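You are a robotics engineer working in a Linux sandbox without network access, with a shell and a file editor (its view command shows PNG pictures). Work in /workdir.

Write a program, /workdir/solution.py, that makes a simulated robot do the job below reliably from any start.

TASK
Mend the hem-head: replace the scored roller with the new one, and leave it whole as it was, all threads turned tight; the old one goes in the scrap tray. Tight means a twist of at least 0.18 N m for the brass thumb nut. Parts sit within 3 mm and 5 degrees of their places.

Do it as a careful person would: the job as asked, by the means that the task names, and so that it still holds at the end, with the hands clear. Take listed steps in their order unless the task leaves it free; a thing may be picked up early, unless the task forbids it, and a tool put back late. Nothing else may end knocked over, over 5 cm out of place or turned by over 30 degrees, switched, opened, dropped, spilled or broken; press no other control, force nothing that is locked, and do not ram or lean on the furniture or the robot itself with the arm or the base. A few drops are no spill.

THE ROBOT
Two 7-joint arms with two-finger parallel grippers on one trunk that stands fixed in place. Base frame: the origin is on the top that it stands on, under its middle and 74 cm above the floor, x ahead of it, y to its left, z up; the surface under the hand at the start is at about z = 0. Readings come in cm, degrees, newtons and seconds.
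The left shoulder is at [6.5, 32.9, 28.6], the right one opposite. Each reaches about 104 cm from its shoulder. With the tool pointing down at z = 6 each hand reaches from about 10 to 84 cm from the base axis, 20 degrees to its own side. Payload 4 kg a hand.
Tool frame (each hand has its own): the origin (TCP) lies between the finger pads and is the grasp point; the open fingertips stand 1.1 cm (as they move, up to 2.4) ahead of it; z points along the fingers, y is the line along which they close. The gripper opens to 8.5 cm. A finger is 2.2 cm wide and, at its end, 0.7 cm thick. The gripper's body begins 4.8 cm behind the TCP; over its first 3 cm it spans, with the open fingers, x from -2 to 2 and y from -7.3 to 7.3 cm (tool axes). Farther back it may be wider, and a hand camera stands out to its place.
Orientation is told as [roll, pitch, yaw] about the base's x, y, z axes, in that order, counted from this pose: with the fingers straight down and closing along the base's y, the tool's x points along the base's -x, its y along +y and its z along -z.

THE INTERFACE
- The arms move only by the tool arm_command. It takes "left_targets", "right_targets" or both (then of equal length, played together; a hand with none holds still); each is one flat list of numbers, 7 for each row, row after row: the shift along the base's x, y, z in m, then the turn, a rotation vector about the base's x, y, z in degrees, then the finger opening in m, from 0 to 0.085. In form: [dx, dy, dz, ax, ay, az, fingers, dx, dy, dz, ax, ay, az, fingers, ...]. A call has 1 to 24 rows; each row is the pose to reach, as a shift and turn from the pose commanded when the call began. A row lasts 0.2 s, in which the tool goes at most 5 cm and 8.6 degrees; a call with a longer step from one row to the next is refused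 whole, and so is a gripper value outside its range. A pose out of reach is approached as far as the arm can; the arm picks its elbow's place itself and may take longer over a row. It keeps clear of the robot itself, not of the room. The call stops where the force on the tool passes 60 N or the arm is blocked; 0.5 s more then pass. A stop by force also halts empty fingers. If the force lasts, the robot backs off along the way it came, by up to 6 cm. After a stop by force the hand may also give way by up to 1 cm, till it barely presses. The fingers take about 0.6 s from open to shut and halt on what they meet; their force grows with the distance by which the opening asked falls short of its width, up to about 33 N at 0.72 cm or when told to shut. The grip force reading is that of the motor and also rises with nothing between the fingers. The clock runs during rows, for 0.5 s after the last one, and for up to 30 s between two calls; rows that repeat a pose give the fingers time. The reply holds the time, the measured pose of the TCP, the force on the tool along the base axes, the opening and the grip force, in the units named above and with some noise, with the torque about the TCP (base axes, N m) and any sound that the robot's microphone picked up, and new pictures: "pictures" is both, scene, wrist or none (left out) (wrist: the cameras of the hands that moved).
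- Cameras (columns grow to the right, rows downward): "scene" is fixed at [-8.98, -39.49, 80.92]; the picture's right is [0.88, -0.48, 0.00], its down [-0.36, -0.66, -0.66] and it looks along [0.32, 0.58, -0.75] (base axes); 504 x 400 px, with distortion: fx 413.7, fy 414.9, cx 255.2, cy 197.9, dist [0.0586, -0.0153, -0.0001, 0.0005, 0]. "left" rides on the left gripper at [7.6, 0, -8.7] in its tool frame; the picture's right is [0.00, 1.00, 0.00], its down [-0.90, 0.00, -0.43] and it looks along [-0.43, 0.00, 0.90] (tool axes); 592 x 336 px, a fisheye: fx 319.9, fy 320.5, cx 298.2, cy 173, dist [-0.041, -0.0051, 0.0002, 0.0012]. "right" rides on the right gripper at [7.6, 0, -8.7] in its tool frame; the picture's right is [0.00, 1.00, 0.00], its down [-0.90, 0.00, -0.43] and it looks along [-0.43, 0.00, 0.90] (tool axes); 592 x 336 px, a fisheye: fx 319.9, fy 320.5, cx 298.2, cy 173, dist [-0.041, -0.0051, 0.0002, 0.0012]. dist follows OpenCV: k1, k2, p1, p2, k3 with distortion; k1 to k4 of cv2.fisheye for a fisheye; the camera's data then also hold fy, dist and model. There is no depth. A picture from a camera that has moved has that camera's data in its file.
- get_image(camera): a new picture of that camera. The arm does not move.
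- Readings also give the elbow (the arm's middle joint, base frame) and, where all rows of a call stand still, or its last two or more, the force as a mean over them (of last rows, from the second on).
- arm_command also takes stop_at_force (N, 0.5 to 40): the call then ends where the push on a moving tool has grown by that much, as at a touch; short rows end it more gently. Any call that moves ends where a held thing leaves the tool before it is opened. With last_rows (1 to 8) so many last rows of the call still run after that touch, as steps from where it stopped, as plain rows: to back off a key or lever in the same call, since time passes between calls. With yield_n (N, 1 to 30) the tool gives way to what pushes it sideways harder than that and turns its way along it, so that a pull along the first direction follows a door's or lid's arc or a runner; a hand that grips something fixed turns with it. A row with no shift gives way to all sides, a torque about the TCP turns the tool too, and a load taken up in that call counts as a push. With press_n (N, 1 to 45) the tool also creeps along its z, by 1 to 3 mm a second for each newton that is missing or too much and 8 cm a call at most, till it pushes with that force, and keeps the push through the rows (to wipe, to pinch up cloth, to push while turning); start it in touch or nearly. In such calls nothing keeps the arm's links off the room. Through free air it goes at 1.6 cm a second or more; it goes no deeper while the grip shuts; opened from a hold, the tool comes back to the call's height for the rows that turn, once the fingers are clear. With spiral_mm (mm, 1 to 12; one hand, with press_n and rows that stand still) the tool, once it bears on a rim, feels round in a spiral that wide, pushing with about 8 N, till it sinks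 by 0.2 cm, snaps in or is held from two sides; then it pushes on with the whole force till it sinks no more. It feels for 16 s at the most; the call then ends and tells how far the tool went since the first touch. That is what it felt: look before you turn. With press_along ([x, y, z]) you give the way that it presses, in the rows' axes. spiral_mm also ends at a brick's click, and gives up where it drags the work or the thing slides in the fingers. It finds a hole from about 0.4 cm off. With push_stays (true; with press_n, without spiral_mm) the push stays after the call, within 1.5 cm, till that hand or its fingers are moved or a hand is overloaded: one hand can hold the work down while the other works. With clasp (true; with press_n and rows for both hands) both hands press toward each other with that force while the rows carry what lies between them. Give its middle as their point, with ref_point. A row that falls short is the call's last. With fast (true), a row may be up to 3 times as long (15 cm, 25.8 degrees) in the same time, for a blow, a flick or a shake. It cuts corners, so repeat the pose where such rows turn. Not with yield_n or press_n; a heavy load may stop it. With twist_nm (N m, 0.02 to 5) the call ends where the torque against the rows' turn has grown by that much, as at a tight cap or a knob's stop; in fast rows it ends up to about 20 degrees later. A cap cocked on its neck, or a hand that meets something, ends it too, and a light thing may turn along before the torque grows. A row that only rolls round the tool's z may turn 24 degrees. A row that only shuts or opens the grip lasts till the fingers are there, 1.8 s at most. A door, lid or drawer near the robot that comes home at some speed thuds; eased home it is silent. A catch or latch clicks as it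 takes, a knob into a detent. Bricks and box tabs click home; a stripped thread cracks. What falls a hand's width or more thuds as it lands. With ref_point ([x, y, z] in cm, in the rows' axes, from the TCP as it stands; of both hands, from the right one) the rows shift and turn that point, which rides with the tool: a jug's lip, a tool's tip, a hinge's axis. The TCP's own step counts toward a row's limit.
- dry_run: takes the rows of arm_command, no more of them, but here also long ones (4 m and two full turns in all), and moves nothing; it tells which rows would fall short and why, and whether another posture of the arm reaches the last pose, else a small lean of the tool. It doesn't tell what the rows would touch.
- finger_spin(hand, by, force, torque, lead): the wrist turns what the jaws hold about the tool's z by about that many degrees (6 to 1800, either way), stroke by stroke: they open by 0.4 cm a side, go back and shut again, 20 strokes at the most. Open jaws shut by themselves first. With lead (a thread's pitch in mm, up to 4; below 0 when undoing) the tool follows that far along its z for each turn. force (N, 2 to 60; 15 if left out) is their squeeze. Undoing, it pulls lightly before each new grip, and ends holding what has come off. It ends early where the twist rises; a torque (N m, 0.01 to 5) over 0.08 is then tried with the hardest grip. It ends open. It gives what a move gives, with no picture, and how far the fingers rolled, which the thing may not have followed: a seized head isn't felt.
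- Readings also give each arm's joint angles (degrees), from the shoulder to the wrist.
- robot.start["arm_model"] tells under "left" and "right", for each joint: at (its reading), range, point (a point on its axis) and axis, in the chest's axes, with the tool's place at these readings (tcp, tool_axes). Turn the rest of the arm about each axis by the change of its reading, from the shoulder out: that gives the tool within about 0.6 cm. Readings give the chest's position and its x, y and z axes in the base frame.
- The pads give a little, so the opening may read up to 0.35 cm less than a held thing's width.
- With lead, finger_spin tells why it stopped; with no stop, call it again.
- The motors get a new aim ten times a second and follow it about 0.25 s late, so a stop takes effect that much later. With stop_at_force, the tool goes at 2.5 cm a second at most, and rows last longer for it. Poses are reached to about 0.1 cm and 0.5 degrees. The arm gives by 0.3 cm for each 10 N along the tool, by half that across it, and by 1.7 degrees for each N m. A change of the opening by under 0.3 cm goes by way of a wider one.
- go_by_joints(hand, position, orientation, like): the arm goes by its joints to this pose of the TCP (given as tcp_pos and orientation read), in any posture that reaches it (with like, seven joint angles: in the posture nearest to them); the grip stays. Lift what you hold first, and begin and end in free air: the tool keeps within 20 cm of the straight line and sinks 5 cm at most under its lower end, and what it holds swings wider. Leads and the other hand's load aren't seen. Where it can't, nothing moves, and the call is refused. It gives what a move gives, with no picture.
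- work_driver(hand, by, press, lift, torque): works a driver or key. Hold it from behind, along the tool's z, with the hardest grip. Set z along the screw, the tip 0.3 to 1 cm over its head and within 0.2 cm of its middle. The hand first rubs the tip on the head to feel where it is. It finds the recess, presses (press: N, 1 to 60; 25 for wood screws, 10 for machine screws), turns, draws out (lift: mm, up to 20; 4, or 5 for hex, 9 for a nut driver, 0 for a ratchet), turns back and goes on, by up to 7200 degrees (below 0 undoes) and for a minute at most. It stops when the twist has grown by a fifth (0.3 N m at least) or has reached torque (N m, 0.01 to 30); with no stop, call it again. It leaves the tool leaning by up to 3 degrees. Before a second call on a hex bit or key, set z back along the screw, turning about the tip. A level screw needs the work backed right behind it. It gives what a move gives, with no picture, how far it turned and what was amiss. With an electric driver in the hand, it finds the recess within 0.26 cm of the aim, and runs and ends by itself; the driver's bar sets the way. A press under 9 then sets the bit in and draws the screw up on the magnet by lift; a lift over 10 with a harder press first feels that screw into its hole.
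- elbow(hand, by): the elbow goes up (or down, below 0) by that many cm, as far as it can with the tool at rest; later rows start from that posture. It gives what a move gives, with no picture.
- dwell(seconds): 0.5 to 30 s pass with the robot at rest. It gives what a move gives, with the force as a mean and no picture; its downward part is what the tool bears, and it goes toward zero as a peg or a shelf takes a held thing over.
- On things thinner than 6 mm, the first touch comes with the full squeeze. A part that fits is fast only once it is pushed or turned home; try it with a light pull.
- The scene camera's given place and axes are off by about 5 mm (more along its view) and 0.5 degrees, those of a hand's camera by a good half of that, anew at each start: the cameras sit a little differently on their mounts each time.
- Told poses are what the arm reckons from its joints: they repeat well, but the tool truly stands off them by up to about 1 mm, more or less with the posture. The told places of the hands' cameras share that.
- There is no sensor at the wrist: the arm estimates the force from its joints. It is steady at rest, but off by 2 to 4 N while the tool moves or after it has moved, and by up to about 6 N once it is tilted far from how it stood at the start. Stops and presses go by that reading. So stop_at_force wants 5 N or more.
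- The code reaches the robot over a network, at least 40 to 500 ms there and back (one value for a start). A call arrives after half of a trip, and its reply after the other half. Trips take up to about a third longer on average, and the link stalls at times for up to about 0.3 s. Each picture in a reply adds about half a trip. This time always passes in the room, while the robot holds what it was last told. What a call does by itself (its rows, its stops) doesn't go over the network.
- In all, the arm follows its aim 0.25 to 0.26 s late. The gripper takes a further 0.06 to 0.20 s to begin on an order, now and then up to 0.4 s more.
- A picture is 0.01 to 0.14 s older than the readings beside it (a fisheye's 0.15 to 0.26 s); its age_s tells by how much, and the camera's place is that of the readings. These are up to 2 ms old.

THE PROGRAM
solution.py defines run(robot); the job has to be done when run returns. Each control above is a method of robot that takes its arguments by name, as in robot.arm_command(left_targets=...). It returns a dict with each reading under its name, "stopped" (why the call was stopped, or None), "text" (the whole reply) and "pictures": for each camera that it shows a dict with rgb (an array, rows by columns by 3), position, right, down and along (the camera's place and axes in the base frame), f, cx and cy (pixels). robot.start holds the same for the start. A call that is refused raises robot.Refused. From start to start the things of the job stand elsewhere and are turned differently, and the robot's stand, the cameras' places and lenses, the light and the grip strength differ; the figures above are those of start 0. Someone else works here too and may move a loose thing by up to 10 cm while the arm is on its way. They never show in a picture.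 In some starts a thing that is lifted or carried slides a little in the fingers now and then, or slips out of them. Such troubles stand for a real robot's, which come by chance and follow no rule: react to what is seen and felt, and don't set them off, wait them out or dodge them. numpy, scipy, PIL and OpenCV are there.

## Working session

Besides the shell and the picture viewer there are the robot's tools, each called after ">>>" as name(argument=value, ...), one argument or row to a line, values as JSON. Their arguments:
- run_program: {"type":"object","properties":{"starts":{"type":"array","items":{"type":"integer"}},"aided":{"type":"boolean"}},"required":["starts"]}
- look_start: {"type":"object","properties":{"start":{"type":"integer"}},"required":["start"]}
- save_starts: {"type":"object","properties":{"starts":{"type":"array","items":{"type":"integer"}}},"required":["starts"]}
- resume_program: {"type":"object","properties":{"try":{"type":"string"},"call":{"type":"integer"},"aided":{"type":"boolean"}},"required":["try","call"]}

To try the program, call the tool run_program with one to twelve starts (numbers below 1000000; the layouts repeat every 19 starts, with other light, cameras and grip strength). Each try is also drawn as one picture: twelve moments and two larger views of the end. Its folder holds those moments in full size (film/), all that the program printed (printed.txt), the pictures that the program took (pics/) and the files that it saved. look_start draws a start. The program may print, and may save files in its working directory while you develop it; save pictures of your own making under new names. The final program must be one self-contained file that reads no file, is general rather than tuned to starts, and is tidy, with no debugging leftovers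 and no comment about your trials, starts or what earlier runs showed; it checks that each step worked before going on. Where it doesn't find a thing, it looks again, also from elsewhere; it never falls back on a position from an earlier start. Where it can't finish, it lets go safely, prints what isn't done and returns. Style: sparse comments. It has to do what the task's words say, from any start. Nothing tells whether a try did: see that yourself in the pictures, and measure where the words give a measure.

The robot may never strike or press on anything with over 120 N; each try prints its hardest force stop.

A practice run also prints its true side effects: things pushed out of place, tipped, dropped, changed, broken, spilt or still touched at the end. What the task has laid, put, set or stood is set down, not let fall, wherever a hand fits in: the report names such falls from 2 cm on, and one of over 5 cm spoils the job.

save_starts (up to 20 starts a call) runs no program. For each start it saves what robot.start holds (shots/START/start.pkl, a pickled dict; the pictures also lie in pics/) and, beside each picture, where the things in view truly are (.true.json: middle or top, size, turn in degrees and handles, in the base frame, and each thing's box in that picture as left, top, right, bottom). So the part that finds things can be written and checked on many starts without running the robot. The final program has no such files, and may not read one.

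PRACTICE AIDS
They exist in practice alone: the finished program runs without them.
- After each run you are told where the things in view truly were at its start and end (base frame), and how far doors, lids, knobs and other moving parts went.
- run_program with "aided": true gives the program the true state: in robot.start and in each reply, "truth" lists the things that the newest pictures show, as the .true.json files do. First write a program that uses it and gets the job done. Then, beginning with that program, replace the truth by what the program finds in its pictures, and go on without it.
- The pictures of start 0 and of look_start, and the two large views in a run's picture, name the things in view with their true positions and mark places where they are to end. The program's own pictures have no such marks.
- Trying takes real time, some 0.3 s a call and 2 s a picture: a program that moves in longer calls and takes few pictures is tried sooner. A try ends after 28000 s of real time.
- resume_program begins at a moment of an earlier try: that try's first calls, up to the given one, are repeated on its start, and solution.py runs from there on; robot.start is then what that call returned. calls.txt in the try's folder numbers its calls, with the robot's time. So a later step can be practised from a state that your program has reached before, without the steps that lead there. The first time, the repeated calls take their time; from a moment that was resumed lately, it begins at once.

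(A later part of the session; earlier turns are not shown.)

```bash
cd /workdir; cat src/a_head.py src/b_parts.py src/c_vision.py
```

```text
"""Replace the scored roller of the hem-head. Lengths in cm, angles in degrees, base frame."""
from contextlib import suppress
from dataclasses import dataclass
from itertools import islice, product

import cv2
import numpy as np
from scipy import ndimage
from scipy.optimize import least_squares
from scipy.spatial.transform import Rotation

UP = np.array([0.0, 0.0, 1.0])
ORIGIN = np.zeros(3)

SHOULDER = np.array([6.0, -33.0, 28.6])
COLUMNS = np.array([(0.0, 0.0), (6.0, -33.0), (6.0, 33.0)])     # the trunk and the arms' bases
UPPER_ARM, FOREARM = 42.1, 31.4
EASY_JOINTS = (-15, -10, 0, 30, -85, 20, -160), (100, 90, 0, 140, 85, 105, 160)
WRIST_RISE = 31.0           # from the TCP up to the wrist joint
FOLDED = 25.2               # the wrist comes no nearer to the shoulder
STRETCHED = 72.0            # and gets no farther from it
EASY_YAW = -150.0           # the wrist turns freely by 80 degrees either way from here
STROKE = 110.0
STROKES = 30
YAWS = np.arange(-275, 0, 15)
TIPS = (-40, 73)            # how far the hand tips near the table, camera down and camera up
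BANK = 35.0                 # a part on edge falls flat from this angle
TIPPING = 70.0              # a round part falls onto its foot from this tilt
WIDE = 8.5
PLAY = 1.5                  # how much wider than a part the fingers open
PAD = 1.1                   # half the width of a finger
CROOKED = 8.0               # a part tilted by more than this is not level
HOVER = 6.0
DRAG = 4.0
HIGH = 33.0                 # above everything on the table
OUTLOOKS = ((28, 10, -10), (38, -26, -30), (32, -4, -90), (36, -12, -180), (25, 14, -180), (24, 22, -100))
REST, LEFT_REST = np.array([32.0, -10.0, HIGH]), np.array([21.0, 75.0, 38.0])
SLACK = np.array([0.4, 0.4, 0.6, 2, 2, 2])      # how far the hand may stand off the state that it holds
TRIES = 9

STUD_GAP = 7.2
STUD_TOP = 12.4
PLATE_TOP = 1.2
TRAY_FLOOR = 0.4
WASHER = (0, 0, 4.6)        # brass, fixed under the roller
PITCH = 0.125
THREAD = 0.72               # how far a nut travels on its thread
SNUG = 0.25                 # N m, the twist that ends a stroke
TWISTS = (0.36, 0.3, 0.25, 0.21)    # N m; a nut gets the first that the grip can give
LEAFLET_WIDTH, LEAFLET_TOP, LEAFLET_SLOPE = 42.0, 26.5, 2.0

# Red-green and green-blue log ratios: roughly the table's, then others relative to it, with their spreads.
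BEIGE = (0.14, 0.22)
TABLE = (-0.02, 0.0, 0.11, 0.065)
BRASS = (0.16, 0.56, 0.24, 0.36)
BRONZE = (0.25, 0.52, 0.24, 0.33)
BLUE = (-0.41, -0.61, 0.3, 0.33)
STEEL = (-0.03, -0.2, 0.15, 0.13)
RUST = (0.24, 0.13, 0.14, 0.16)
RED = (0.95, -0.08, 0.55, 0.3)
GREEN = (-0.105, -0.105, 0.035, 0.045)
GLARE = 258                 # a brighter channel may be clipped
OPPONENT = np.array([[1 / 3, 1, 0], [1 / 3, -1, 1], [1 / 3, 0, -1]], np.float32)


class Setback(Exception):
    """A step went wrong and may be tried again."""


# ---------------------------------------------------------------- geometry

def turn(*vector):
    return Rotation.from_rotvec(vector, degrees=True).as_matrix()


def wrap(angle, period=360):
    return (angle + period / 2) % period - period / 2


def length(v):
    return np.linalg.norm(v, axis=-1)


def first(pair):
    return pair[0]


def at_height(place, z):
    return np.array([place[0], place[1], z], float)


@dataclass
class Pose:
    place: np.ndarray
    axes: np.ndarray

    def __call__(self, points):
        return np.asarray(points) @ self.axes.T + self.place

    def __mul__(self, other):
        return Pose(self(other.place), self.axes @ other.axes)

    def inverse(self):
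        return Pose(-self.place @ self.axes, self.axes.T)

    def nudged(self, step):
        return self * Pose(np.asarray(step[:3], float), turn(*step[3:]))

    @property
    def yaw(self):
        return np.degrees(np.arctan2(self.axes[1, 0], self.axes[0, 0]))

    @property
    def tilt(self):
        return np.degrees(np.arccos(np.clip(self.axes[2, 2], -1, 1)))


def level(place, yaw=0.0):
    return Pose(np.array(place, float), turn(0, 0, yaw))


def hand_pose(state):
    """A state is x, y, z, lean about x and y, yaw. The hand's z is up, its y the closing line, its camera at -x."""
    return Pose(np.array(state[:3], float), turn(state[3], state[4], 0) @ turn(0, 0, state[5]))


def hand_state(pose):
    swing = Rotation.align_vectors([pose.axes[:, 2]], [UP])[0]
    yaw = Pose(pose.place, swing.as_matrix().T @ pose.axes).yaw
    return np.r_[pose.place, swing.as_rotvec(degrees=True)[:2], EASY_YAW + wrap(yaw - EASY_YAW)]


def wrist_offset(state):
    return hand_pose(state)(WRIST_RISE * UP) - SHOULDER


def posture(pose, shoulder=SHOULDER):
    """The joint angles for this pose of the hand, with the elbow straight up."""
    wrist = pose(WRIST_RISE * UP) - shoulder
    bend = np.arccos(np.clip((wrist @ wrist - UPPER_ARM ** 2 - FOREARM ** 2) / (2 * UPPER_ARM * FOREARM), -1, 1))
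    lift = np.arctan2(length(wrist[:2]), wrist[2]) - np.angle(UPPER_ARM + FOREARM * np.exp(1j * bend))
    pan, lift, bend = np.degrees([np.arctan2(wrist[1], wrist[0]), lift, bend])
    rest = (turn(0, 0, pan) @ turn(0, lift + bend, 0)).T @ pose.axes * [1, -1, -1]
    return np.r_[pan, lift, 0, bend, Rotation.from_matrix(rest).as_euler("ZYZ", degrees=True) * [-1, 1, -1]]


def strain(start, goal):
    """By how many degrees the joints leave their easy ranges on this way."""
    states = np.linspace(start, goal, 5)
    joints = np.unwrap([posture(hand_pose(state)) for state in states], period=360, axis=0)[1:]
    joints[:, 0] -= 0.4 * length(states[1:, 3:5])       # the elbow swings out as the hand leans
    return np.abs(joints - np.clip(joints, *EASY_JOINTS)).sum()


def reaching(place, yaw, tip=0.0, point=ORIGIN, bank=0.0):
    """The state with this point of the hand at this place, leaning where the arm's reach calls for it."""
    out = at_height(place - SHOULDER, 0)
    axis = np.cross(UP, out / length(out))
    for lean in sorted(range(-60, 41), key=abs):
        state = np.r_[ORIGIN, (turn(0, 0, yaw) @ (bank, tip, 0) + lean * axis)[:2], yaw]
        state[:3] = place - hand_pose(state)(point)
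        if FOLDED <= length(wrist_offset(state)) <= STRETCHED - 2:
            break
    return state


def backed(state, by):
    return np.r_[hand_pose(state)(by * UP), state[3:]]


def raised(state, by):
    return state + [0, 0, by, 0, 0, 0]


def fingertip(opening):
    """How far the fingertips stand ahead of the TCP."""
    return np.interp(opening, [0.5, 3.0, 4.3, 5.6, 7.0, 8.5], [2.43, 2.36, 2.22, 1.98, 1.63, 1.1])


def gripper_solids(opening):
    """Corner points of the fingers and their links, in the hand's frame."""
    y, z = opening / 2, -fingertip(opening)
    finger = [(y, z), (y + 0.8, z), (y + 1.7, z + 1), (y + 2.2, z + 4), (y, z + 4)]
    links = [(y, z + 4), (y + 3.2, z + 4.2), (y + 3.4, z + 6), (6.5, 8), (0, 8), (0, 4.8)]
    return [np.array([(x, side * a, b) for a, b in outline for x in (-half, 0, half)])
            for outline, half in ((finger, 1.15), (links, 2.0)) for side in (-1, 1)]


def hand_points(opening):
    camera = [(x, y, 6.5) for x in (-9.8, -7.6, -5.4) for y in (-2.2, 0, 2.2)]
    back = [(x, y, z) for x, z in ((5.5, 9), (5.2, 12)) for y in (-3, 0, 3)]
    wrist = [(x, y, 15) for x in (-8.5, -3) for y in (-4.5, 0, 4.5)]
    forearm = [(x, y, z) for x, y in ((-5, 0), (5, 0), (0, -5), (0, 5)) for z in range(16, 37, 5)]
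    return np.concatenate([*gripper_solids(opening), camera, back, wrist, forearm])


def righting(slant):
    """The tip of the hand that brings a part held at this slant nearest to upright, and the tilt that remains."""
    tip = np.clip(-slant, *TIPS)
    return tip, abs(slant + tip)


# ---------------------------------------------------------------- parts
# An edge model has a row per sample: point, tangent and the normals of the two faces that meet there.

def ring(radius, z, face_a, face_b, count=48, x=0.0):
    """A circular edge; the faces' normals are given as (outward, upward)."""
    angle = np.linspace(0, 2 * np.pi, count, endpoint=False)
    out = np.column_stack([np.cos(angle), np.sin(angle), np.zeros(count)])
    faces = [a * out + b * UP for a, b in (face_a, face_b)]
    return np.stack([radius * out + [x, 0, z], np.cross(UP, out), *faces], axis=1)


def bore(radius, low, high, x=0.0):
    return [ring(radius, low, (0, -1), (0, -1), 24, x), ring(radius, high, (0, 1), (0, 1), 24, x)]


def turned(*profile):
    """The edges of a round body whose outer wall runs upward through these (radius, height) corners."""
    faces = [(0, -1), *(np.diff(profile, axis=0)[:, ::-1] * [1, -1]), (0, 1)]
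    return [ring(*corner, below, above) for corner, below, above in zip(profile, faces, faces[1:])]


def drum(radius, low, high, chamfer):
    return turned((radius - chamfer, low), (radius, low + chamfer), (radius, high - chamfer), (radius - chamfer, high))


def box(*size):
    half, unit = np.array(size) / 2, np.eye(3)
    return [np.array([[(s * unit[i] + a * unit[j] + b * unit[k] + UP) * half, unit[i], a * unit[j], b * unit[k]]
                      for s in np.linspace(-0.85, 0.85, count)])
            for i, j, k, count in ((0, 1, 2, 24), (1, 2, 0, 12), (2, 0, 1, 3)) for a in (-1, 1) for b in (-1, 1)]


@dataclass(eq=False)
class Part:
    """A part's frame has its origin in the middle of its foot."""
    name: str
    size: tuple
    colour: tuple
    edges: np.ndarray
    grip: float = 0.0       # height of the fingertips over the foot when it is held
    seat: float = 0.0       # height of the foot in the assembled head
    station: float = 0.0    # distance from the shaft toward the second stud
    rests: tuple = (0, 90)  # the tilts at which it can lie on a flat surface
    home: Pose = None       # where it belongs, as the camera sees it
    pose: Pose = None       # where it was last seen

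    def __post_init__(self):
        self.edges = np.concatenate(self.edges)
        self.length, self.width, self.height = self.size
        self.middle = self.height / 2 * UP
        self.round = self.length == self.width
        self.sided = 180 in self.rests
        self.threaded = self.colour == BRASS

    @property
    def on_head(self):
        return bool(self.pose and self.home) and self.on_stud(self.pose)

    @property
    def on_edge(self):
        return not self.round and bool(abs(self.pose.axes[2, 1]) > 0.7)

    @property
    def span(self):
        """Its width between the fingers."""
        return self.height if self.on_edge else self.width

    def on_stud(self, pose):
        centred = length((pose.place - self.home.place)[:2]) < 0.5
        return centred and pose.tilt < CROOKED and self.seat - 0.5 < pose.place[2] < STUD_TOP

    def seen_at(self, pose):
        """Notes a new pose, taking the ends not to have changed places."""
        swapped = bool(self.pose) and abs(wrap(pose.yaw - self.pose.yaw)) > 90
        self.pose = pose * level(ORIGIN, 180 * swapped)

    def lowest(self, pose):
        return pose(self.edges[:, 0])[:, 2].min()

    def about(self, middle, axes):
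        return Pose(middle - axes @ self.middle, axes)

    def slant(self, grasp):
        """How far it is turned from upright about the closing line, counted the way that is easier to undo."""
        angle = np.degrees(np.arctan2(*grasp.axes[[0, 2], 2 - self.on_edge]))
        return wrap(angle + np.mean(TIPS), 360 if self.sided else 180) - np.mean(TIPS)

    def levelling(self, grasp):
        """The bank and the tip of the hand with which it is set down."""
        return -BANK * self.on_edge, righting(self.slant(grasp))[0]

    def attitudes(self, tilts):
        """A coarse set of the ways in which it may lie at these tilts."""
        yaws = range(0, 360, 45 if self.round else 90)
        return [turn(*tilt * turn(0, 0, yaw)[0]) for tilt in tilts for yaw in (yaws if tilt % 180 else [0])]

    def grasps(self):
        """Pairs of a cost and a state in which the pads lie on either side of the part."""
        pads = (PAD - fingertip(self.width)) * UP
        depth = self.lowest(self.pose) + (self.width - 1.1 if self.on_edge else self.grip)
        along = self.pose.axes[:, 2 if self.round else 0]
        yaws = YAWS + wrap(np.degrees(np.arctan2(along[1], along[0])) - YAWS[0], 15)
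        for yaw, tip, shift in product(yaws, range(TIPS[0], 41, 10), [0] if self.round else [0, -3.5, 3.5]):
            place = self.pose(self.middle + (shift, 0, 0))
            axes = hand_pose(reaching(place, yaw, tip, pads)).axes
            state = reaching(at_height(place, max(depth + PAD * np.abs(axes[2]).sum(), place[2])), yaw, tip, pads)
            grasp = hand_pose(state).inverse() * self.pose
            skew = length(grasp.axes[1, [2] if self.round else [0, 2 - self.on_edge]])
            left = righting(self.slant(grasp))[1]
            regrasps = int(grasp.tilt > CROOKED or shift != 0) + (left > TIPPING)
            swapped = not self.round and abs(grasp.yaw) > 90
            yield 25 * skew + 6 * regrasps + left / 15 + 3 * swapped + abs(tip) / 40, state


BORE = Part("bore", (1.0, 1.0, 2.0), STEEL, bore(0.5, 0, 2))


def make_parts():
    roller = drum(2.81, 0, 2, 0.145) + bore(0.65, 0.14, 1.86)
    spacer = drum(1.3, 0, 1.2, 0.05) + bore(0.645, 0.09, 1.11)
    bevel = turned((2.46, 0), (2.52, 0.06), (2.52, 0.88), (1.62, 1.8)) + bore(0.66, 0.16, 1.64)
    bridge = box(10.4, 3.0, 1.2) + bore(0.47, 0, 1.2, STUD_GAP / 2) + bore(0.47, 0, 1.2, -STUD_GAP / 2)
    nut = turned((0.94, 0), (1.425, 0.78), (1.5, 0.855), (1.5, 1.725), (1.425, 1.8)) + bore(0.45, 0.02, 1.78)
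    return (Part("scrap tray", (13, 11, 2.8), RED, box(13, 11, 2.8)),
            Part("scored roller", (5.6, 5.6, 2.0), RUST, roller, 0.9, 4.9),
            Part("new roller", (5.6, 5.6, 2.0), STEEL, roller, 0.9, 4.9),
            Part("spacer", (2.6, 2.6, 1.2), BRONZE, spacer, 0.22, 6.9),
            Part("bevelled roller", (5.0, 5.0, 1.8), STEEL, bevel, 0.15, 8.1, 0, (0, 90, 180)),
            Part("bridge", (10.4, 3.0, 1.2), BLUE, bridge, 0.22, 10.0, STUD_GAP / 2),
            Part("shaft nut", (3.0, 3.0, 1.8), BRASS, nut, 0.35, 11.2, 0, (0, 46, 90, 180)),
            Part("post nut", (3.0, 3.0, 1.8), BRASS, nut, 0.35, 11.2, STUD_GAP, (0, 46, 90, 180)))


# ---------------------------------------------------------------- vision

def sample(image, pixels):
    flat = pixels.reshape(-1, 2)
    padded = np.resize(flat, (len(flat) // 512 + 1, 512, 2)).astype(np.float32)
    values = cv2.remap(image, padded, None, cv2.INTER_LINEAR, borderMode=cv2.BORDER_REPLICATE)
    return values.reshape(-1, *image.shape[2:])[:len(flat)].reshape(pixels.shape[:-1] + image.shape[2:])


def lenient_mean(scores):
    """A mean over views that makes little of the worst, in which the thing may be hidden."""
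    return (scores.sum() - 0.8 * scores.min()) / (len(scores) - 0.8)


class View:
    """A picture of the hand's fisheye camera. `mount` corrects the camera's told pose."""

    def __init__(self, picture, mount, hidden_by=()):
        self.told = Pose(np.array(picture["position"], float),
                         np.column_stack([picture[k] for k in ("right", "down", "along")]))
        self.camera = self.told.nudged(mount)
        self.focal = np.array([picture["f"], picture["fy"]])
        self.centre = np.array([picture["cx"], picture["cy"]])
        self.lens = np.r_[np.array(picture["dist"])[::-1], 1.0]
        self.image = cv2.GaussianBlur(picture["rgb"].astype(np.float32), (0, 0), 0.8) + 12
        self.marks = cv2.morphologyEx(np.log(self.image.min(axis=2)), cv2.MORPH_BLACKHAT, np.ones((31, 31)))
        self.open = np.zeros(self.image.shape[:2], np.float32)
        self.open[4:-4, 12:-12] = 1
        for solid in hidden_by:
            self.hide(solid)

    def silhouette(self, solid, margin):
        outline = cv2.convexHull(np.round(self.project(solid)).astype(np.int32))
        mask = cv2.fillConvexPoly(np.zeros(self.open.shape, np.uint8), outline, 1)
        return cv2.polylines(mask, [outline], True, 1, 2 * margin + 1) > 0

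    def hide(self, solid):
        if self.camera.inverse()(solid)[:, 2].max() > 0:
            self.open[self.silhouette(solid, 2)] = 0

    def overlap(self, mask, solid):
        """How well the solid's silhouette and the patch of the mask round it cover each other."""
        inside, around = (self.silhouette(solid, margin) & (self.open > 0) for margin in (0, 8))
        return np.count_nonzero(mask & inside) / max(np.count_nonzero(inside | mask & around), 1)

    def project(self, points):
        local = (points - self.camera.place) @ self.camera.axes
        radius = np.maximum(length(local[..., :2]), 1e-9)
        angle = np.minimum(np.arctan2(radius, local[..., 2]), 1.5)
        scale = angle * np.polyval(self.lens, angle ** 2) / radius
        return local[..., :2] * scale[..., None] * self.focal + self.centre

    def shows(self, points):
        return sample(self.open, self.project(points)) > 0.5

    def shades(self, points):
        return sample(self.image, self.project(points))

    def edges(self, model, pose):
        """The model's visible samples: points, normals in the picture, and weights that favour outlines."""
        points = pose(model[:, 0])
        sight = (self.camera.place - points) @ pose.axes
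        facing = np.einsum("nkj,nj->nk", model[:, 2:], sight) > 0
        keep = facing.any(axis=1) & self.shows(points)
        along = self.project(points + 0.01 * model[:, 1] @ pose.axes.T) - self.project(points)
        normals = along[:, ::-1] * [1, -1] / np.maximum(length(along), 1e-9)[:, None]
        return model[keep, 0], normals[keep], np.where(facing.all(axis=1), 0.5, 1.0)[keep]

    def match(self, model, pose, reach):
        """Pairs each visible sample with the best edge within `reach` pixels along its normal."""
        points, normals, weights = self.edges(model, pose)
        pixels = self.project(pose(points))
        offsets = np.arange(-reach - 1, reach + 1.01, 0.25)
        line = pixels[:, None] + offsets[:, None] * normals[:, None]
        side = normals[:, None, ::-1] * [1, -1]
        profile = sum(sample(self.image, line + s * side) for s in (-1.2, 0, 1.2))
        profile = profile / profile.mean(axis=1, keepdims=True) @ OPPONENT * [1, 1.5, 1.5]
        slope = length(profile[:, 4:] - profile[:, :-4])
        middle, offsets = slope[:, 2:-2], offsets[4:-4]
        peak = middle >= ndimage.maximum_filter1d(slope, 5, axis=1)[:, 2:-2]
        merit = middle * peak * np.exp(-0.7 * (offsets / reach) ** 2)
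        weights = weights * np.clip((merit.max(axis=1) - 0.02) / 0.05, 0, 1)
        return points, normals, pixels + offsets[merit.argmax(axis=1), None] * normals, weights

    def misses(self, matches, pose):
        points, normals, targets, _ = matches
        return np.sum((self.project(pose(points)) - targets) * normals, axis=1)

    def residuals(self, matches, pose, reach):
        miss = self.misses(matches, pose) * 3 / reach
        return matches[3] * np.sign(miss) * np.sqrt(np.log1p(miss ** 2))


def marked(views, points):
    """For each point, how many views show a small dark mark there, and how many show it at all."""
    dark = shown = 0
    for view in views:
        pixels = view.project(points)
        seen = sample(view.open, pixels) > 0.5
        dark, shown = dark + (seen & (sample(view.marks, pixels) > 0.15)), shown + seen
    return dark, shown


def support(views, model, pose):
    """The share of the visible model that lies on edges of the pictures; what is lost in glare counts little."""
    found = missed = 0.0
    for view in views:
        matches = view.match(model, pose, 3)
        hits = matches[3] * np.exp(-0.5 * view.misses(matches, pose) ** 2)
        points, _, weights = view.edges(model, pose)
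        found += hits.sum()
        missed += (weights - hits) @ np.interp(view.shades(pose(points)).min(axis=1), [GLARE - 25, GLARE], [1, 0.2])
    return found / max(found + missed, 45)


def fit(views, model, pose, freedom, reaches=(6, 4, 2, 2), axes=np.eye(3)):
    """Refines a pose on the pictures' edges; `freedom` is its likely error along and about `axes`."""
    basis = np.kron(np.eye(2), pose.axes.T @ axes) @ np.diag(freedom)[:, np.array(freedom) > 0]
    step = np.zeros(basis.shape[1])

    def errors(trial, found, reach):
        moved = pose.nudged(basis @ trial)
        return np.concatenate([trial] + [v.residuals(m, moved, reach) for v, m in zip(views, found)])

    for reach in reaches:
        found = [view.match(model, pose.nudged(basis @ step), reach) for view in views]
        step = least_squares(errors, step, method="lm", ftol=1e-4, args=(found, reach)).x
    pose = pose.nudged(basis @ step)
    return support(views, model, pose), pose


def calibrate(views, model, pose):
    """Fits the camera's mount together with the place of a fixed model that was seen from all round."""
    spread = np.array([0.3, 0.3, 0.3, 0.3, 0.3, 0.3, 1, 1, 0.01, 0.01, 0.01, 5])
    step = np.zeros(12)

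    def apply(trial):
        for view in views:
            view.camera = view.told.nudged((trial * spread)[:6])
        return pose.nudged((trial * spread)[6:])

    def errors(trial, found, reach):
        moved = apply(trial)
        return np.concatenate([trial] + [v.residuals(m, moved, reach) for v, m in zip(views, found)])

    for reach in (20, 14, 10, 7, 5, 3, 2, 2):
        moved = apply(step)
        found = [view.match(model, moved, reach) for view in views]
        step = least_squares(errors, step, method="lm", ftol=1e-5, args=(found, reach)).x
    moved = apply(step)
    return support(views, model, moved), moved, (step * spread)[:6]


def plane(low, high, pitch, z):
    x, y = np.meshgrid(np.arange(low[0], high[0], pitch), np.arange(low[1], high[1], pitch), indexing="ij")
    return np.dstack([x, y, np.full(x.shape, float(z))])


def leaning(low, high, pitch):
    """Points of the leaflet's face between these pairs of height and distance to the left."""
    return plane(low, high, pitch, 0) @ [[1 / LEAFLET_SLOPE, 0, 1], [0, 1, 0], ORIGIN]


def footprint(part, pose, points, margin=0.0):
    local = level(pose(part.middle), pose.yaw).inverse()(points)
    if part.round:
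        return length(local[..., :2]) < part.width / 2 + margin
    return np.all(np.abs(local[..., :2]) < np.array(part.size[:2]) / 2 + margin, axis=-1)


def patches(share, seen, points, part):
    """The level poses at which a map of colour shares matches the part's footprint, the best first."""
    pitch = points[1, 0, 0] - points[0, 0, 0]
    half = pitch * np.ceil((length(np.array(part.size[:2])) / 2 + 2) / pitch)
    kernel = plane((-half, -half), (half + pitch / 2, half + pitch / 2), pitch, 0)

    def mean_in(mask):
        weights = (mask / mask.sum()).astype(np.float32)
        found, shown = (cv2.filter2D(m.astype(np.float32), -1, weights, borderType=cv2.BORDER_CONSTANT)
                        for m in (share, seen))
        return found / np.maximum(shown, 0.6)

    yaws = [0] if part.round else range(0, 180, 5)
    scores = []
    for yaw in yaws:
        inside, near, around = (footprint(part, level((0, 0, 0), yaw), kernel, m) for m in (0, 0.2, 1.4))
        scores.append(mean_in(inside) - mean_in(around & ~near))
    best, which = np.max(scores, axis=0), np.argmax(scores, axis=0)
    best += ndimage.gaussian_filter(best, 2) / 1000       # breaks ties
    peaks = np.argwhere((best == ndimage.maximum_filter(best, int(2.5 / pitch))) & (best > 0.2))
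    for peak in sorted(map(tuple, peaks), key=lambda peak: -best[peak]):
        yield best[peak], level(points[peak], yaws[which[peak]])
```

```bash
cd /workdir; cat src/d_bench.py src/e_arm.py
```

```text
# ---------------------------------------------------------------- the bench

class Bench:
    """What is known of the table: its colour, its bare areas, the head and the loose parts."""
    LOW, HIGH, CELL = np.array([-8.0, -50.0]), np.array([66.0, 64.0]), 0.5
    # In the head's frame, whose x runs from the shaft to the post: from, to, half width, top.
    HEAD = ((-6.5, 31.5, 6.5, PLATE_TOP), (-2.5, 18, 2.2, 4.6), (10.5, 18, 2.0, 9.5),
            (17, 28, 4.5, 11.0), (27.5, 31, 5.5, 12.5))

    def __init__(self, parts):
        self.parts, self.tray = parts, parts[0]
        self.cells = plane(self.LOW, self.HIGH, self.CELL, 0)
        self.bare = np.zeros(self.cells.shape[:2], bool)
        self.walls = np.pad(self.bare[1:, 1:], ((0, 1), (1, 0)), constant_values=True)
        self.leaflet = np.zeros(self.bare.shape)
        self.tiles = []         # of the leaflet's print, whose pictures look like the parts
        self.table_tint = np.array(BEIGE)
        self.head = None

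    def lookup(self, grid, points):
        index = np.round((np.asarray(points)[..., :2] - self.LOW) / self.CELL).astype(int)
        index = np.clip(index, 0, np.array(grid.shape) - 1)
        return grid[index[..., 0], index[..., 1]]

    def distance(self, mask):
        return ndimage.distance_transform_edt(~mask) * self.CELL

    def margin(self, mask):
        """The signed distance from these cells and from the walls."""
        return self.distance(mask | self.walls) - self.distance(~(mask | self.walls))

    def learn_tint(self, views):
        points = plane((12, -40), (30, 0), 0.5, 0)
        shades = np.concatenate([view.shades(points)[view.shows(points)] for view in views])
        tints = np.log(shades[shades.max(axis=1) < GLARE]) @ OPPONENT[:, 1:]
        for spread in (2, 1, 1, 1):
            alike = (length((tints - self.table_tint) / TABLE[2:]) < spread) & (tints[:, 1] > 0.1)
            self.table_tint = np.median([self.table_tint, *tints[alike]], axis=0)

    def has_colour(self, shades, colour):
        """For the pale colours, a clipped channel counts as being as bright as that colour would make it."""
        red, blue = self.table_tint + colour[:2]
        levels, clipped = np.log(shades) - [red, 0, -blue], shades > GLARE
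        if colour in (TABLE, STEEL):
            levels = np.where(clipped, levels.max(axis=-1, keepdims=True), levels)
        matches = length(levels @ OPPONENT[:, 1:] / colour[2:]) < 1
        return matches & ~(clipped.any(axis=-1) if colour == GREEN else self.has_colour(shades, GREEN))

    def mask(self, view, colour):
        return ndimage.binary_fill_holes(self.has_colour(view.image, colour) | (view.image[..., 1] > GLARE))

    def share(self, views, points, colour):
        """For each point, the share of the views showing it in which it has this colour, and whether any does."""
        hits = shown = 0
        for view in views:
            seen = view.shows(points)
            hits = hits + (seen & self.has_colour(view.shades(points), colour))
            shown = shown + seen
        return hits / np.maximum(shown, 1), shown > 0

    def near_parts(self):
        return np.any([footprint(part, part.pose, self.cells, 2) for part in self.parts if part.pose], axis=0)

    def observe(self, views, near=0, span=np.inf):
        share, seen = self.share(views, self.cells, TABLE)
        seen &= (length((self.cells - near)[..., :2]) < span) & ~(self.bare & self.near_parts())
        self.bare[seen] = share[seen] > 0.3
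        self.bare = ndimage.median_filter(self.bare, 3)

    def find_leaflet(self, views):
        """The middle of the leaflet's front edge, from the leaning plane on which the views agree about its print."""
        face = leaning((3, -45), (11, 45), self.CELL)
        window = np.ones(int((LEAFLET_WIDTH - 3) / self.CELL))
        found = [(0.15, None)]
        for x, yaw in product(range(5, 35), range(-24, 25, 3)):
            foot = level(self.head.place + [x, 0, 0], yaw)
            beyond = foot(face)[..., 0] - self.head.place[0]
            dark, shown = np.array(marked(views, foot(face))) * ((beyond > 8) & (beyond < 40))
            agreed = np.mean(dark * (dark - 1 - 0.7 * (shown - dark)) / np.maximum(shown - 1, 1), axis=0)
            printed = np.minimum(np.mean(dark > 0.6 * shown, axis=0), 0.3) - 0.12 * np.mean(shown > 0, axis=0)
            middle = np.convolve(np.minimum(agreed, 0.2) + printed, window, "same").argmax()
            score = np.convolve(agreed, window, "same")[middle] / len(window)
            found.append((score, foot * level((0, face[0, middle, 1], 0))))
        return max(found, key=first)[1]

    def map_leaflet(self, views):
        foot = self.find_leaflet(views)
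        if foot:
            depth, side, _ = np.moveaxis(foot.inverse()(self.cells), -1, 0)
            heights = np.clip(1.2 * LEAFLET_SLOPE * (depth + 0.7), 0, LEAFLET_TOP)
            self.leaflet = heights * (np.abs(side - 3) < LEAFLET_WIDTH / 2 + 4.5)
            self.tiles = [foot(leaning((z, y), (z + 7, y + 7), 6)).reshape(-1, 3)
                          for z, y in product(range(2, 26, 6), range(-17, 25, 6))]

    def fixed_heights(self):
        local = self.head.inverse()(self.cells)
        heights = np.zeros(self.bare.shape)
        for start, end, half, top in self.HEAD:
            heights[(local[..., 0] > start) & (local[..., 0] < end) & (np.abs(local[..., 1]) < half)] = top
        return heights

    def housing(self):
        """The corners of the head's far end, whose yellow marks look like brass."""
        return self.head([corner for *ends, half, top in self.HEAD[-2:]
                          for corner in product(ends, (-half, half), (PLATE_TOP, top))])

    def floor(self, place):
        """The height of the surface on which a loose part would lie here."""
        if self.tray.pose and footprint(self.tray, self.tray.pose, place, -1):
            return TRAY_FLOOR
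        return self.lookup(self.fixed_heights(), place)

    def stands(self, part):
        """Whether a part stands upright on the table, the plate or the tray's floor."""
        floor = self.floor(part.pose.place)
        return part.pose.tilt < 1 and floor <= PLATE_TOP and abs(part.pose.place[2] - floor) < 0.05

    def heights(self, without=None):
        """A map of how high things reach."""
        heights = self.fixed_heights()
        unknown = ~self.bare & ~self.near_parts() & (self.distance(heights > 0) > 1)
        layers = [heights, 3.0 * unknown, self.leaflet]
        for part in self.parts:
            if part.pose and part is not without:
                covered = footprint(part, part.pose, self.cells)
                if part is self.tray:
                    covered &= ~footprint(part, part.pose, self.cells, -0.7)
                layers.append(covered * part.pose(part.edges[:, 0])[:, 2].max())
        posts = [(self.head((x, 0, 0)), 1.0, STUD_TOP) for x in (0, STUD_GAP)] + [(ORIGIN, 5.5, 14)]
        layers += [top * (length((self.cells - place)[..., :2]) < radius) for place, radius, top in posts]
        return np.max(layers, axis=0)

    def clearances(self, states, opening, without=None):
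        """For each state, how far the fingertips and the rest of the hand stay sideways from anything as high."""
        heights, hand = self.heights(without), hand_points(opening)
        points = np.array([hand_pose(state)(hand) for state in states])
        tiers = np.array([0.05, PLATE_TOP + 0.05, 2.2, 3.2, 4.7, 6, 7.5, 9, 11.1, 13.2, 16, 20])
        tier = np.maximum(np.searchsorted(tiers, points[..., 2]) - 1, 0)
        gaps = np.zeros(tier.shape)
        for k in np.unique(tier):
            gaps[tier == k] = self.lookup(self.margin(heights > tiers[k]), points[tier == k])
        return gaps[:, hand[:, 2] < 5].min(axis=1), gaps[:, hand[:, 2] >= 5].min(axis=1)

    def ranked(self, start, options, part):
        """Those states of (cost, state) pairs that have room for the hand, the roomiest and easiest first."""
        costs, states = map(np.array, zip(*options))
        fingers, body = self.clearances(states, part.span + PLAY, part)
        room = np.interp(np.minimum(fingers, body), [-3, -0.5, 0.5, 1, 2.5], [-14, -8, -1, 1, 2.5])
        twisted = np.interp(np.abs(states[:, 5] - EASY_YAW), [0, 80, 100, 130], [0, 0.55, 2, 2.3])
        strained = np.array([strain(start, state) for state in states]) / 12
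        order = np.argsort(costs + twisted + strained - room - 30 * np.minimum(body, 0))
        return [states[k] for k in order if body[k] > -2]

    def way_out(self, part):
        """The direction that leads a part farthest from the things round it."""
        room = self.margin(self.heights(part) > part.lowest(part.pose) + 0.5)
        ways = np.array([turn(0, 0, yaw)[0] for yaw in range(0, 360, 15)])
        gaps = self.lookup(room, part.pose(part.edges[:, 0]) + DRAG * ways[:, None])
        return ways[np.argmax(gaps.min(axis=1) + gaps.mean(axis=1) / 2)]

    def route(self, start, goal, points, without=None):
        """States from start to goal that keep the given points of the hand just above whatever is below them."""
        heights = ndimage.maximum_filter(self.heights(without), 7)
        count = int(max(length((goal - start)[:2]) / 3, length((goal - start)[3:]) / 8)) + 2
        states = np.linspace(start, goal, count)
        ceilings = []
        for state in states:
            state[0] -= max(hand_pose(state)(points)[:, 0].max() - self.HIGH[0] + 3, 0)
            offsets = hand_pose(state)(points) - state[2] * UP
            wrist = wrist_offset(state) - state[2] * UP
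            low, high = np.sqrt(np.maximum(np.square([FOLDED, STRETCHED]) - length(wrist[:2]) ** 2, 0)) - wrist[2]
            clear = np.max(np.maximum(self.lookup(heights, offsets), 2.4) + 1.5 - offsets[:, 2])
            state[2] = max(min(start[2], goal[2]), clear, low * (length(wrist[:2]) < FOLDED))
            ceilings.append(high)
        ramp = 3.0 * np.abs(np.subtract.outer(np.arange(count), np.arange(count)))
        states[:, 2] = np.minimum(np.max(ndimage.maximum_filter1d(states[:, 2], 3) - ramp, axis=1), ceilings)
        return [*states, goal]

    def room_for(self, part):
        """A map of how much room is to spare round a part that is laid down."""
        heights = self.heights(part)
        reach = length((self.cells - SHOULDER)[..., :2])
        return np.min([self.distance(~self.bare | (heights > 0)) - part.length / 2 - 3,
                       self.distance(heights > 5) - 10, reach - 25, 62 - reach,
                       self.cells[..., 0] - 12, 52 - self.cells[..., 0], self.cells[..., 1] + 40], axis=0)

    def free_spots(self, part, tipped):
        """Pairs of a cost and a place to lay a part down: the handiest one, or roomy ones for a tipped hand."""
        room = self.room_for(part)
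        if room.max() < -2.5:
            raise Setback(f"there is no room to lay the {part.name} down")
        if tipped:
            room, cells = room[::6, ::6], self.cells[::6, ::6]
            return [(-min(room[i, j], 6) / 3, cells[i, j]) for i, j in np.argwhere(room >= min(room.max() - 1, 1))]
        cost = length(self.cells - self.head.place) - 5 * np.minimum(room, 1.5) - 1000 * np.minimum(room, 0)
        return [(0, self.cells[np.unravel_index(cost.argmin(), cost.shape)])]

    def find_head(self, views, bridge, model):
        """The bridge under two brass nuts; the shaft is at the end away from the red spring."""
        points = plane(self.LOW, self.HIGH, 0.25, bridge.seat + bridge.height)
        found = []
        for _, guess in islice(patches(*self.share(views, points, BLUE), points, bridge), 4):
            for shift in np.arange(-3, 3.1, 0.25):
                for yaw in np.r_[-10:11:5, 170:191:5]:
                    head = level(at_height(guess((shift, 0, 0)), 0), guess.yaw + yaw) * level((-STUD_GAP / 2, 0, 0))
                    nuts = [self.share(views, head(ring(1.1, 13, (0, 1), (0, 1), x=x)[:, 0]), BRASS)[0].mean()
                            for x in (0, STUD_GAP)]
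                    spring = self.share(views, head(plane((13, -1), (17, 1), 0.25, 8)), RED)[0].mean()
                    if min(nuts) > 0.3 and spring > 0.1:
                        found.append((sum(nuts) + spring, head))
        if not found:
            return None
        return fit(views, model, max(found, key=first)[1], (1, 1, 0, 0, 0, 10))[1]

    def candidates(self, views, points, part, highest=np.inf):
        """Patches of the part's colour and, as steel may be lost in glare, dark spots that could be its bore."""
        share, seen = self.share(views, points, part.colour)
        cues = [patches(share, seen, points, part)]
        if part.colour == STEEL and points[..., 2].max() < PLATE_TOP + part.height:
            dark, shown = marked(views, points)
            spots = np.minimum(dark / np.maximum(shown, 1), 0.5) * (ndimage.uniform_filter(share, 17) > 0.5)
            cues.append(patches(spots, seen, points, BORE))
        for found in cues:
            yield from islice(((score, guess) for score, guess in found
                               if self.floor(guess.place) <= highest and self.vacant(part, guess.place)), 6)

    def find(self, views, part, near=None):
        """The best match of a loose part, lying flat, as (support, pose)."""
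        mounted = [p.pose(p.edges[:, 0]) for p in self.parts if p.on_head and p is not part]
        for view, solid in product(views, [self.housing(), *mounted, *self.tiles]):
            view.hide(solid)
        low, high = (self.LOW, self.HIGH) if near is None else (near - 16, near + 16)
        points = plane(low, high, 0.2, part.height * 0.8)
        others = [p for p in self.parts if p.pose and p not in (part, self.tray) and not p.on_head]
        found = [(0.0, None)]
        unmoved = [(1, level(part.pose.place, part.pose.yaw))] if part.pose and near is not None else []
        for score, guess in (*unmoved, *self.candidates(views, points, part, PLATE_TOP)):
            if part is not self.tray and any(length((p.pose.place - guess.place)[:2]) < 1.5 for p in others):
                continue
            guess.place[2] = 0 if part is self.tray else self.floor(guess.place)
            for reaches in ((9, 6, 4, 2, 2), (3, 2, 2)):
                quality, pose = fit(views, part.edges, guess, (1, 1, 0, 0, 0, 0 if part.round else 10), reaches)
                found.append((quality * min(1, score / 0.4), pose))
        return max(found, key=first)

    def tell_apart(self, part, width):
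        """If what was taken for this part has the width of another loose one nearby, notes that it lies here."""
        place = part.pose(part.middle)
        others = [(length(p.pose.place - place), p) for p in self.parts
                  if p.pose and p.round and not p.on_head and abs(p.width - width) < 0.25]
        distance, other = min(others, key=first, default=(np.inf, None))
        if distance < 12:
            other.pose = level(at_height(place, self.floor(place)))

    def vacant(self, part, place):
        """Whether this place is in reach and no other known thing is there."""
        others = [p for p in self.parts[1:] if p.pose and p is not part]
        if any(p.on_head and footprint(p, p.pose, place) and 0 < place[2] - p.seat < p.height for p in others):
            return False
        apart = length([*(p.pose(p.middle) for p in others), self.head(WASHER)] - place).min() > 1.2
        reachable = place[0] > 0 and length(COLUMNS - place[:2]).min() > 6.5 and length((place - SHOULDER)[:2]) < 78
        printed = self.lookup(ndimage.minimum_filter1d(self.leaflet, 21), place) > place[2] + 5
        return (apart or not part.round) and reachable and not printed

    def blobs(self, views, part, low, high, top):
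        """Level poses in the middle of the likeliest patches of the part's colour, at any height up to `top`."""
        heights = ndimage.maximum_filter(self.heights(part), 9)
        found, seen = [], []
        for z in np.arange(1, top, 1.0):
            points = plane(low, high, 0.25, z)
            found += self.candidates(views, points, part)
        for _, guess in sorted(found, key=first, reverse=True):
            if guess.place[2] < self.lookup(heights, guess.place) + 4:
                if all(length((guess.place - place) / [1, 1, 3]) > 1.5 for place in seen):
                    seen.append(guess.place)
                    yield guess

    def guesses(self, views, part, near, span, hint):
        """Rough poses of a fallen part, each with its freedom and with how much it is favoured."""
        if hint:
            yield hint, (0.3, 0.3, 0.3, 5, 5, 5), 1.0
        for z in np.arange(part.seat, STUD_TOP, 1.0):
            yield level(at_height(part.home.place, z), part.home.yaw), (0.1, 0.1, 0.5, 0, 0, 0), 1.2
        for blob in islice(self.blobs(views, part, near - span, near + span, STUD_TOP + 2), 3):
            for axes in part.attitudes(part.rests):
                pose = part.about(blob.place, blob.axes @ axes)
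                pose.place[2] += min(self.floor(blob.place), PLATE_TOP) - part.lowest(pose)
                yield pose, (1, 1, 0, 0, 0, 20), 1.15
            for axes in part.attitudes((0, 30, 70, 110, 150, 180) if part.sided else (0, 30, 70)):
                yield part.about(blob.place, blob.axes @ axes), (1, 1, 1, 20, 20, 20), 1.0

    def find_fallen(self, views, part, near, span, hint=None):
        """The best match of a part that may lie any way up and on anything, as (quality, pose)."""
        for view, other in product(views, self.parts[1:]):
            if other is not part and other.pose and not other.on_head:
                view.hide(other.pose(other.edges[:, 0]))
        masks = [self.mask(view, part.colour) for view in views]
        props = ndimage.maximum_filter(self.heights(part), int(part.length / self.CELL) + 5)
        found = [(0.0, 0.0, part.home)]
        for guess, freedom, favour in self.guesses(views, part, near, span, hint):
            pose = fit(views, part.edges, guess, freedom, (9, 6, 4, 2, 2))[1]
            if self.vacant(part, pose(part.middle)) and part.lowest(pose) > -0.4:
                afloat = favour == 1 and self.lookup(props, pose(part.middle)) <= max(part.lowest(pose) - 0.5, 0)
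                edges = np.array([support([view], part.edges, pose) for view in views]) * (0.7 if afloat else 1)
                areas = np.array([view.overlap(mask, pose(part.edges[:, 0])) for view, mask in zip(views, masks)])
                quality = lenient_mean(edges * np.minimum(2 * areas, 1))
                found.append((favour * lenient_mean(edges * areas ** 2), quality, pose))
        return max(found, key=first)[1:]


# ---------------------------------------------------------------- the arm

def between(start, goal, step=4.5, degrees=8.2):
    degrees /= 1 + max(length(start[3:5]), length(goal[3:5])) / 300
    count = int(max(length((goal - start)[:3]) / step, length((goal - start)[3:]) / degrees)) + 1
    return list(np.linspace(start, goal, count + 1)[1:])


class Arm:
    """The right arm. `state` follows the pose that it is told to hold, `pose` is the measured one."""

    def __init__(self, robot):
        self.robot = robot
        self.read(robot.start)
        self.state, self.opening = hand_state(self.pose), WIDE

    def read(self, reply):
        axes = Rotation.from_euler("xyz", reply["right_orientation"], degrees=True).as_matrix()
        self.pose = Pose(np.array(reply["right_tcp_pos"], float), axes)
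        self.width, self.joints = reply["right_grip_width"], reply["right_joint angles"]
        self.stopped = reply["stopped"] or ""
        return reply

    def call(self, control, **arguments):
        try:
            return self.read(control(**arguments))
        except self.robot.Refused as refusal:
            raise Setback(f"a move was refused: {refusal}") from None

    def adopt(self, gain):
        self.state = self.state + gain * (hand_state(self.pose) - self.state)

    def rows(self, states):
        start, targets = hand_pose(self.state), []
        for pose in map(hand_pose, states):
            spin = Rotation.from_matrix(pose.axes @ start.axes.T).as_rotvec(degrees=True)
            targets += [*(pose.place - start.place) / 100, *spin, self.opening / 100]
        return [float(target) for target in targets]

    def reaches(self, waypoints):
        rows = self.rows(waypoints[::-1][::len(waypoints) // 20 + 1][::-1])
        try:
            return "short" not in self.robot.dry_run(right_targets=rows)["text"]
        except self.robot.Refused:
            return False

    def play(self, states, opening=None, **options):
        """One call through these states. Returns whether the stop that was asked for ended it."""
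        gripped = 0 if self.opening or opening else self.width
        self.opening = self.opening if opening is None else opening
        reply = self.call(self.robot.arm_command, right_targets=self.rows(states), **options)

        way = [self.state, *states]
        fault = "a pose is out of reach" if "out of reach" in reply["text"] else "" if options else self.stopped
        if self.stopped or fault:
            path = np.concatenate([np.linspace(a, b, 60) for a, b in zip(way, states)])
            reached = length((path - hand_state(self.pose)) / SLACK).argmin()
            way = [*way[:reached // 60 + 1], path[reached]]
        self.state = np.array(way[-1], float)
        self.adopt(np.abs(hand_state(self.pose) - self.state) > SLACK)
        if "press_n" in options:
            self.adopt(np.array(["spiral_mm" in options] * 2 + [1, 0, 0, 0]))

        if self.width < gripped - 1.1:
            raise Setback("the part left the fingers")
        if fault:
            self.call(self.robot.arm_command, right_targets=self.rows(way[::-1]))
            self.adopt(1)
            raise Setback(fault)
        return bool(self.stopped)

    def glide(self, states, opening=None, **options):
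        return any(self.play(states[k:k + 21], opening, **options) for k in range(0, len(states), 21))

    def follow(self, waypoints, opening=None):
        """Moves through free air."""
        self.glide([s for a, b in zip([self.state, *waypoints], waypoints) for s in between(a, b)], opening)
        self.adopt(0.25)

    def approach(self, goal, step, force):
        """Moves straight to this state. Returns whether it met something."""
        return self.glide(between(self.state, goal, step), stop_at_force=force)

    def feel(self, z, step, force=6):
        return self.approach(raised(self.state, z - self.state[2]), step, force)

    def tug(self):
        """Pulls lightly on what the fingers hold and comes back. Returns whether it rose."""
        state, before = self.state, self.pose.place[2]
        self.feel(before + 0.45, 0.12)
        rose = self.pose.place[2] > before + 0.25
        self.play([state])
        return rose

    def grip(self, opening):
        self.play([self.state], opening)

    def roll(self, yaw, opening, goal, **options):
        """Sets the fingers, rolls the hand to this yaw and ends at the goal's place."""
        states = [self.state, *between(self.state, np.r_[self.state[:5], yaw], degrees=22), np.r_[goal[:5], yaw]]
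        return self.play(states, opening, **options)

    def twist(self, torque):
        """Turns what is between the fingers clockwise. Returns whether that took this torque."""
        self.call(self.robot.finger_spin, hand="right", by=40, lead=10 * PITCH, force=30, torque=torque)
        self.adopt(1)
        self.opening = self.width
        return "torque asked for" in self.stopped

    def ease_elbow(self, beyond=28):
        if abs(self.joints[2]) > beyond:
            self.call(self.robot.elbow, hand="right", by=20)

    def untangle(self):
        """Tries to bring the arm back by its joints if it has left its usual posture or has no straight way back."""
        stuck = not self.reaches(between(self.state, reaching(REST, EASY_YAW)))
        if stuck or np.abs(posture(self.pose) - self.joints).max() > 80:
            with suppress(Setback):
                self.feel(HIGH, 2, 15)
            with suppress(Setback):
                self.call(self.robot.go_by_joints, hand="right", position=REST.tolist(), orientation=[0, 0, EASY_YAW],
                          like=posture(level(REST, EASY_YAW)).tolist())
            self.adopt(1)

    def picture(self):
        self.call(self.robot.dwell, seconds=0.5)
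        return self.robot.get_image(camera="right")["pictures"]["right"]


def stow_left_hand(robot):
    """Moves the left arm up and out to its own side, with its elbow straight up."""
    shift = np.r_[LEFT_REST - robot.start["left_tcp_pos"], 0, 0, 0]
    rise = raised(np.zeros(6), max(shift[2], 0))
    rows = between(np.zeros(6), rise) + between(rise, shift)
    robot.arm_command(left_targets=[float(v) for row in rows for v in (*row / 100, WIDE / 100)])
    joints = posture(level(LEFT_REST), SHOULDER * [1, -1, 1]) * [-1, 1, -1, 1, -1, 1, -1]
    with suppress(robot.Refused):
        robot.go_by_joints(hand="left", position=LEFT_REST.tolist(), orientation=[0, 0, 0], like=joints.tolist())
```

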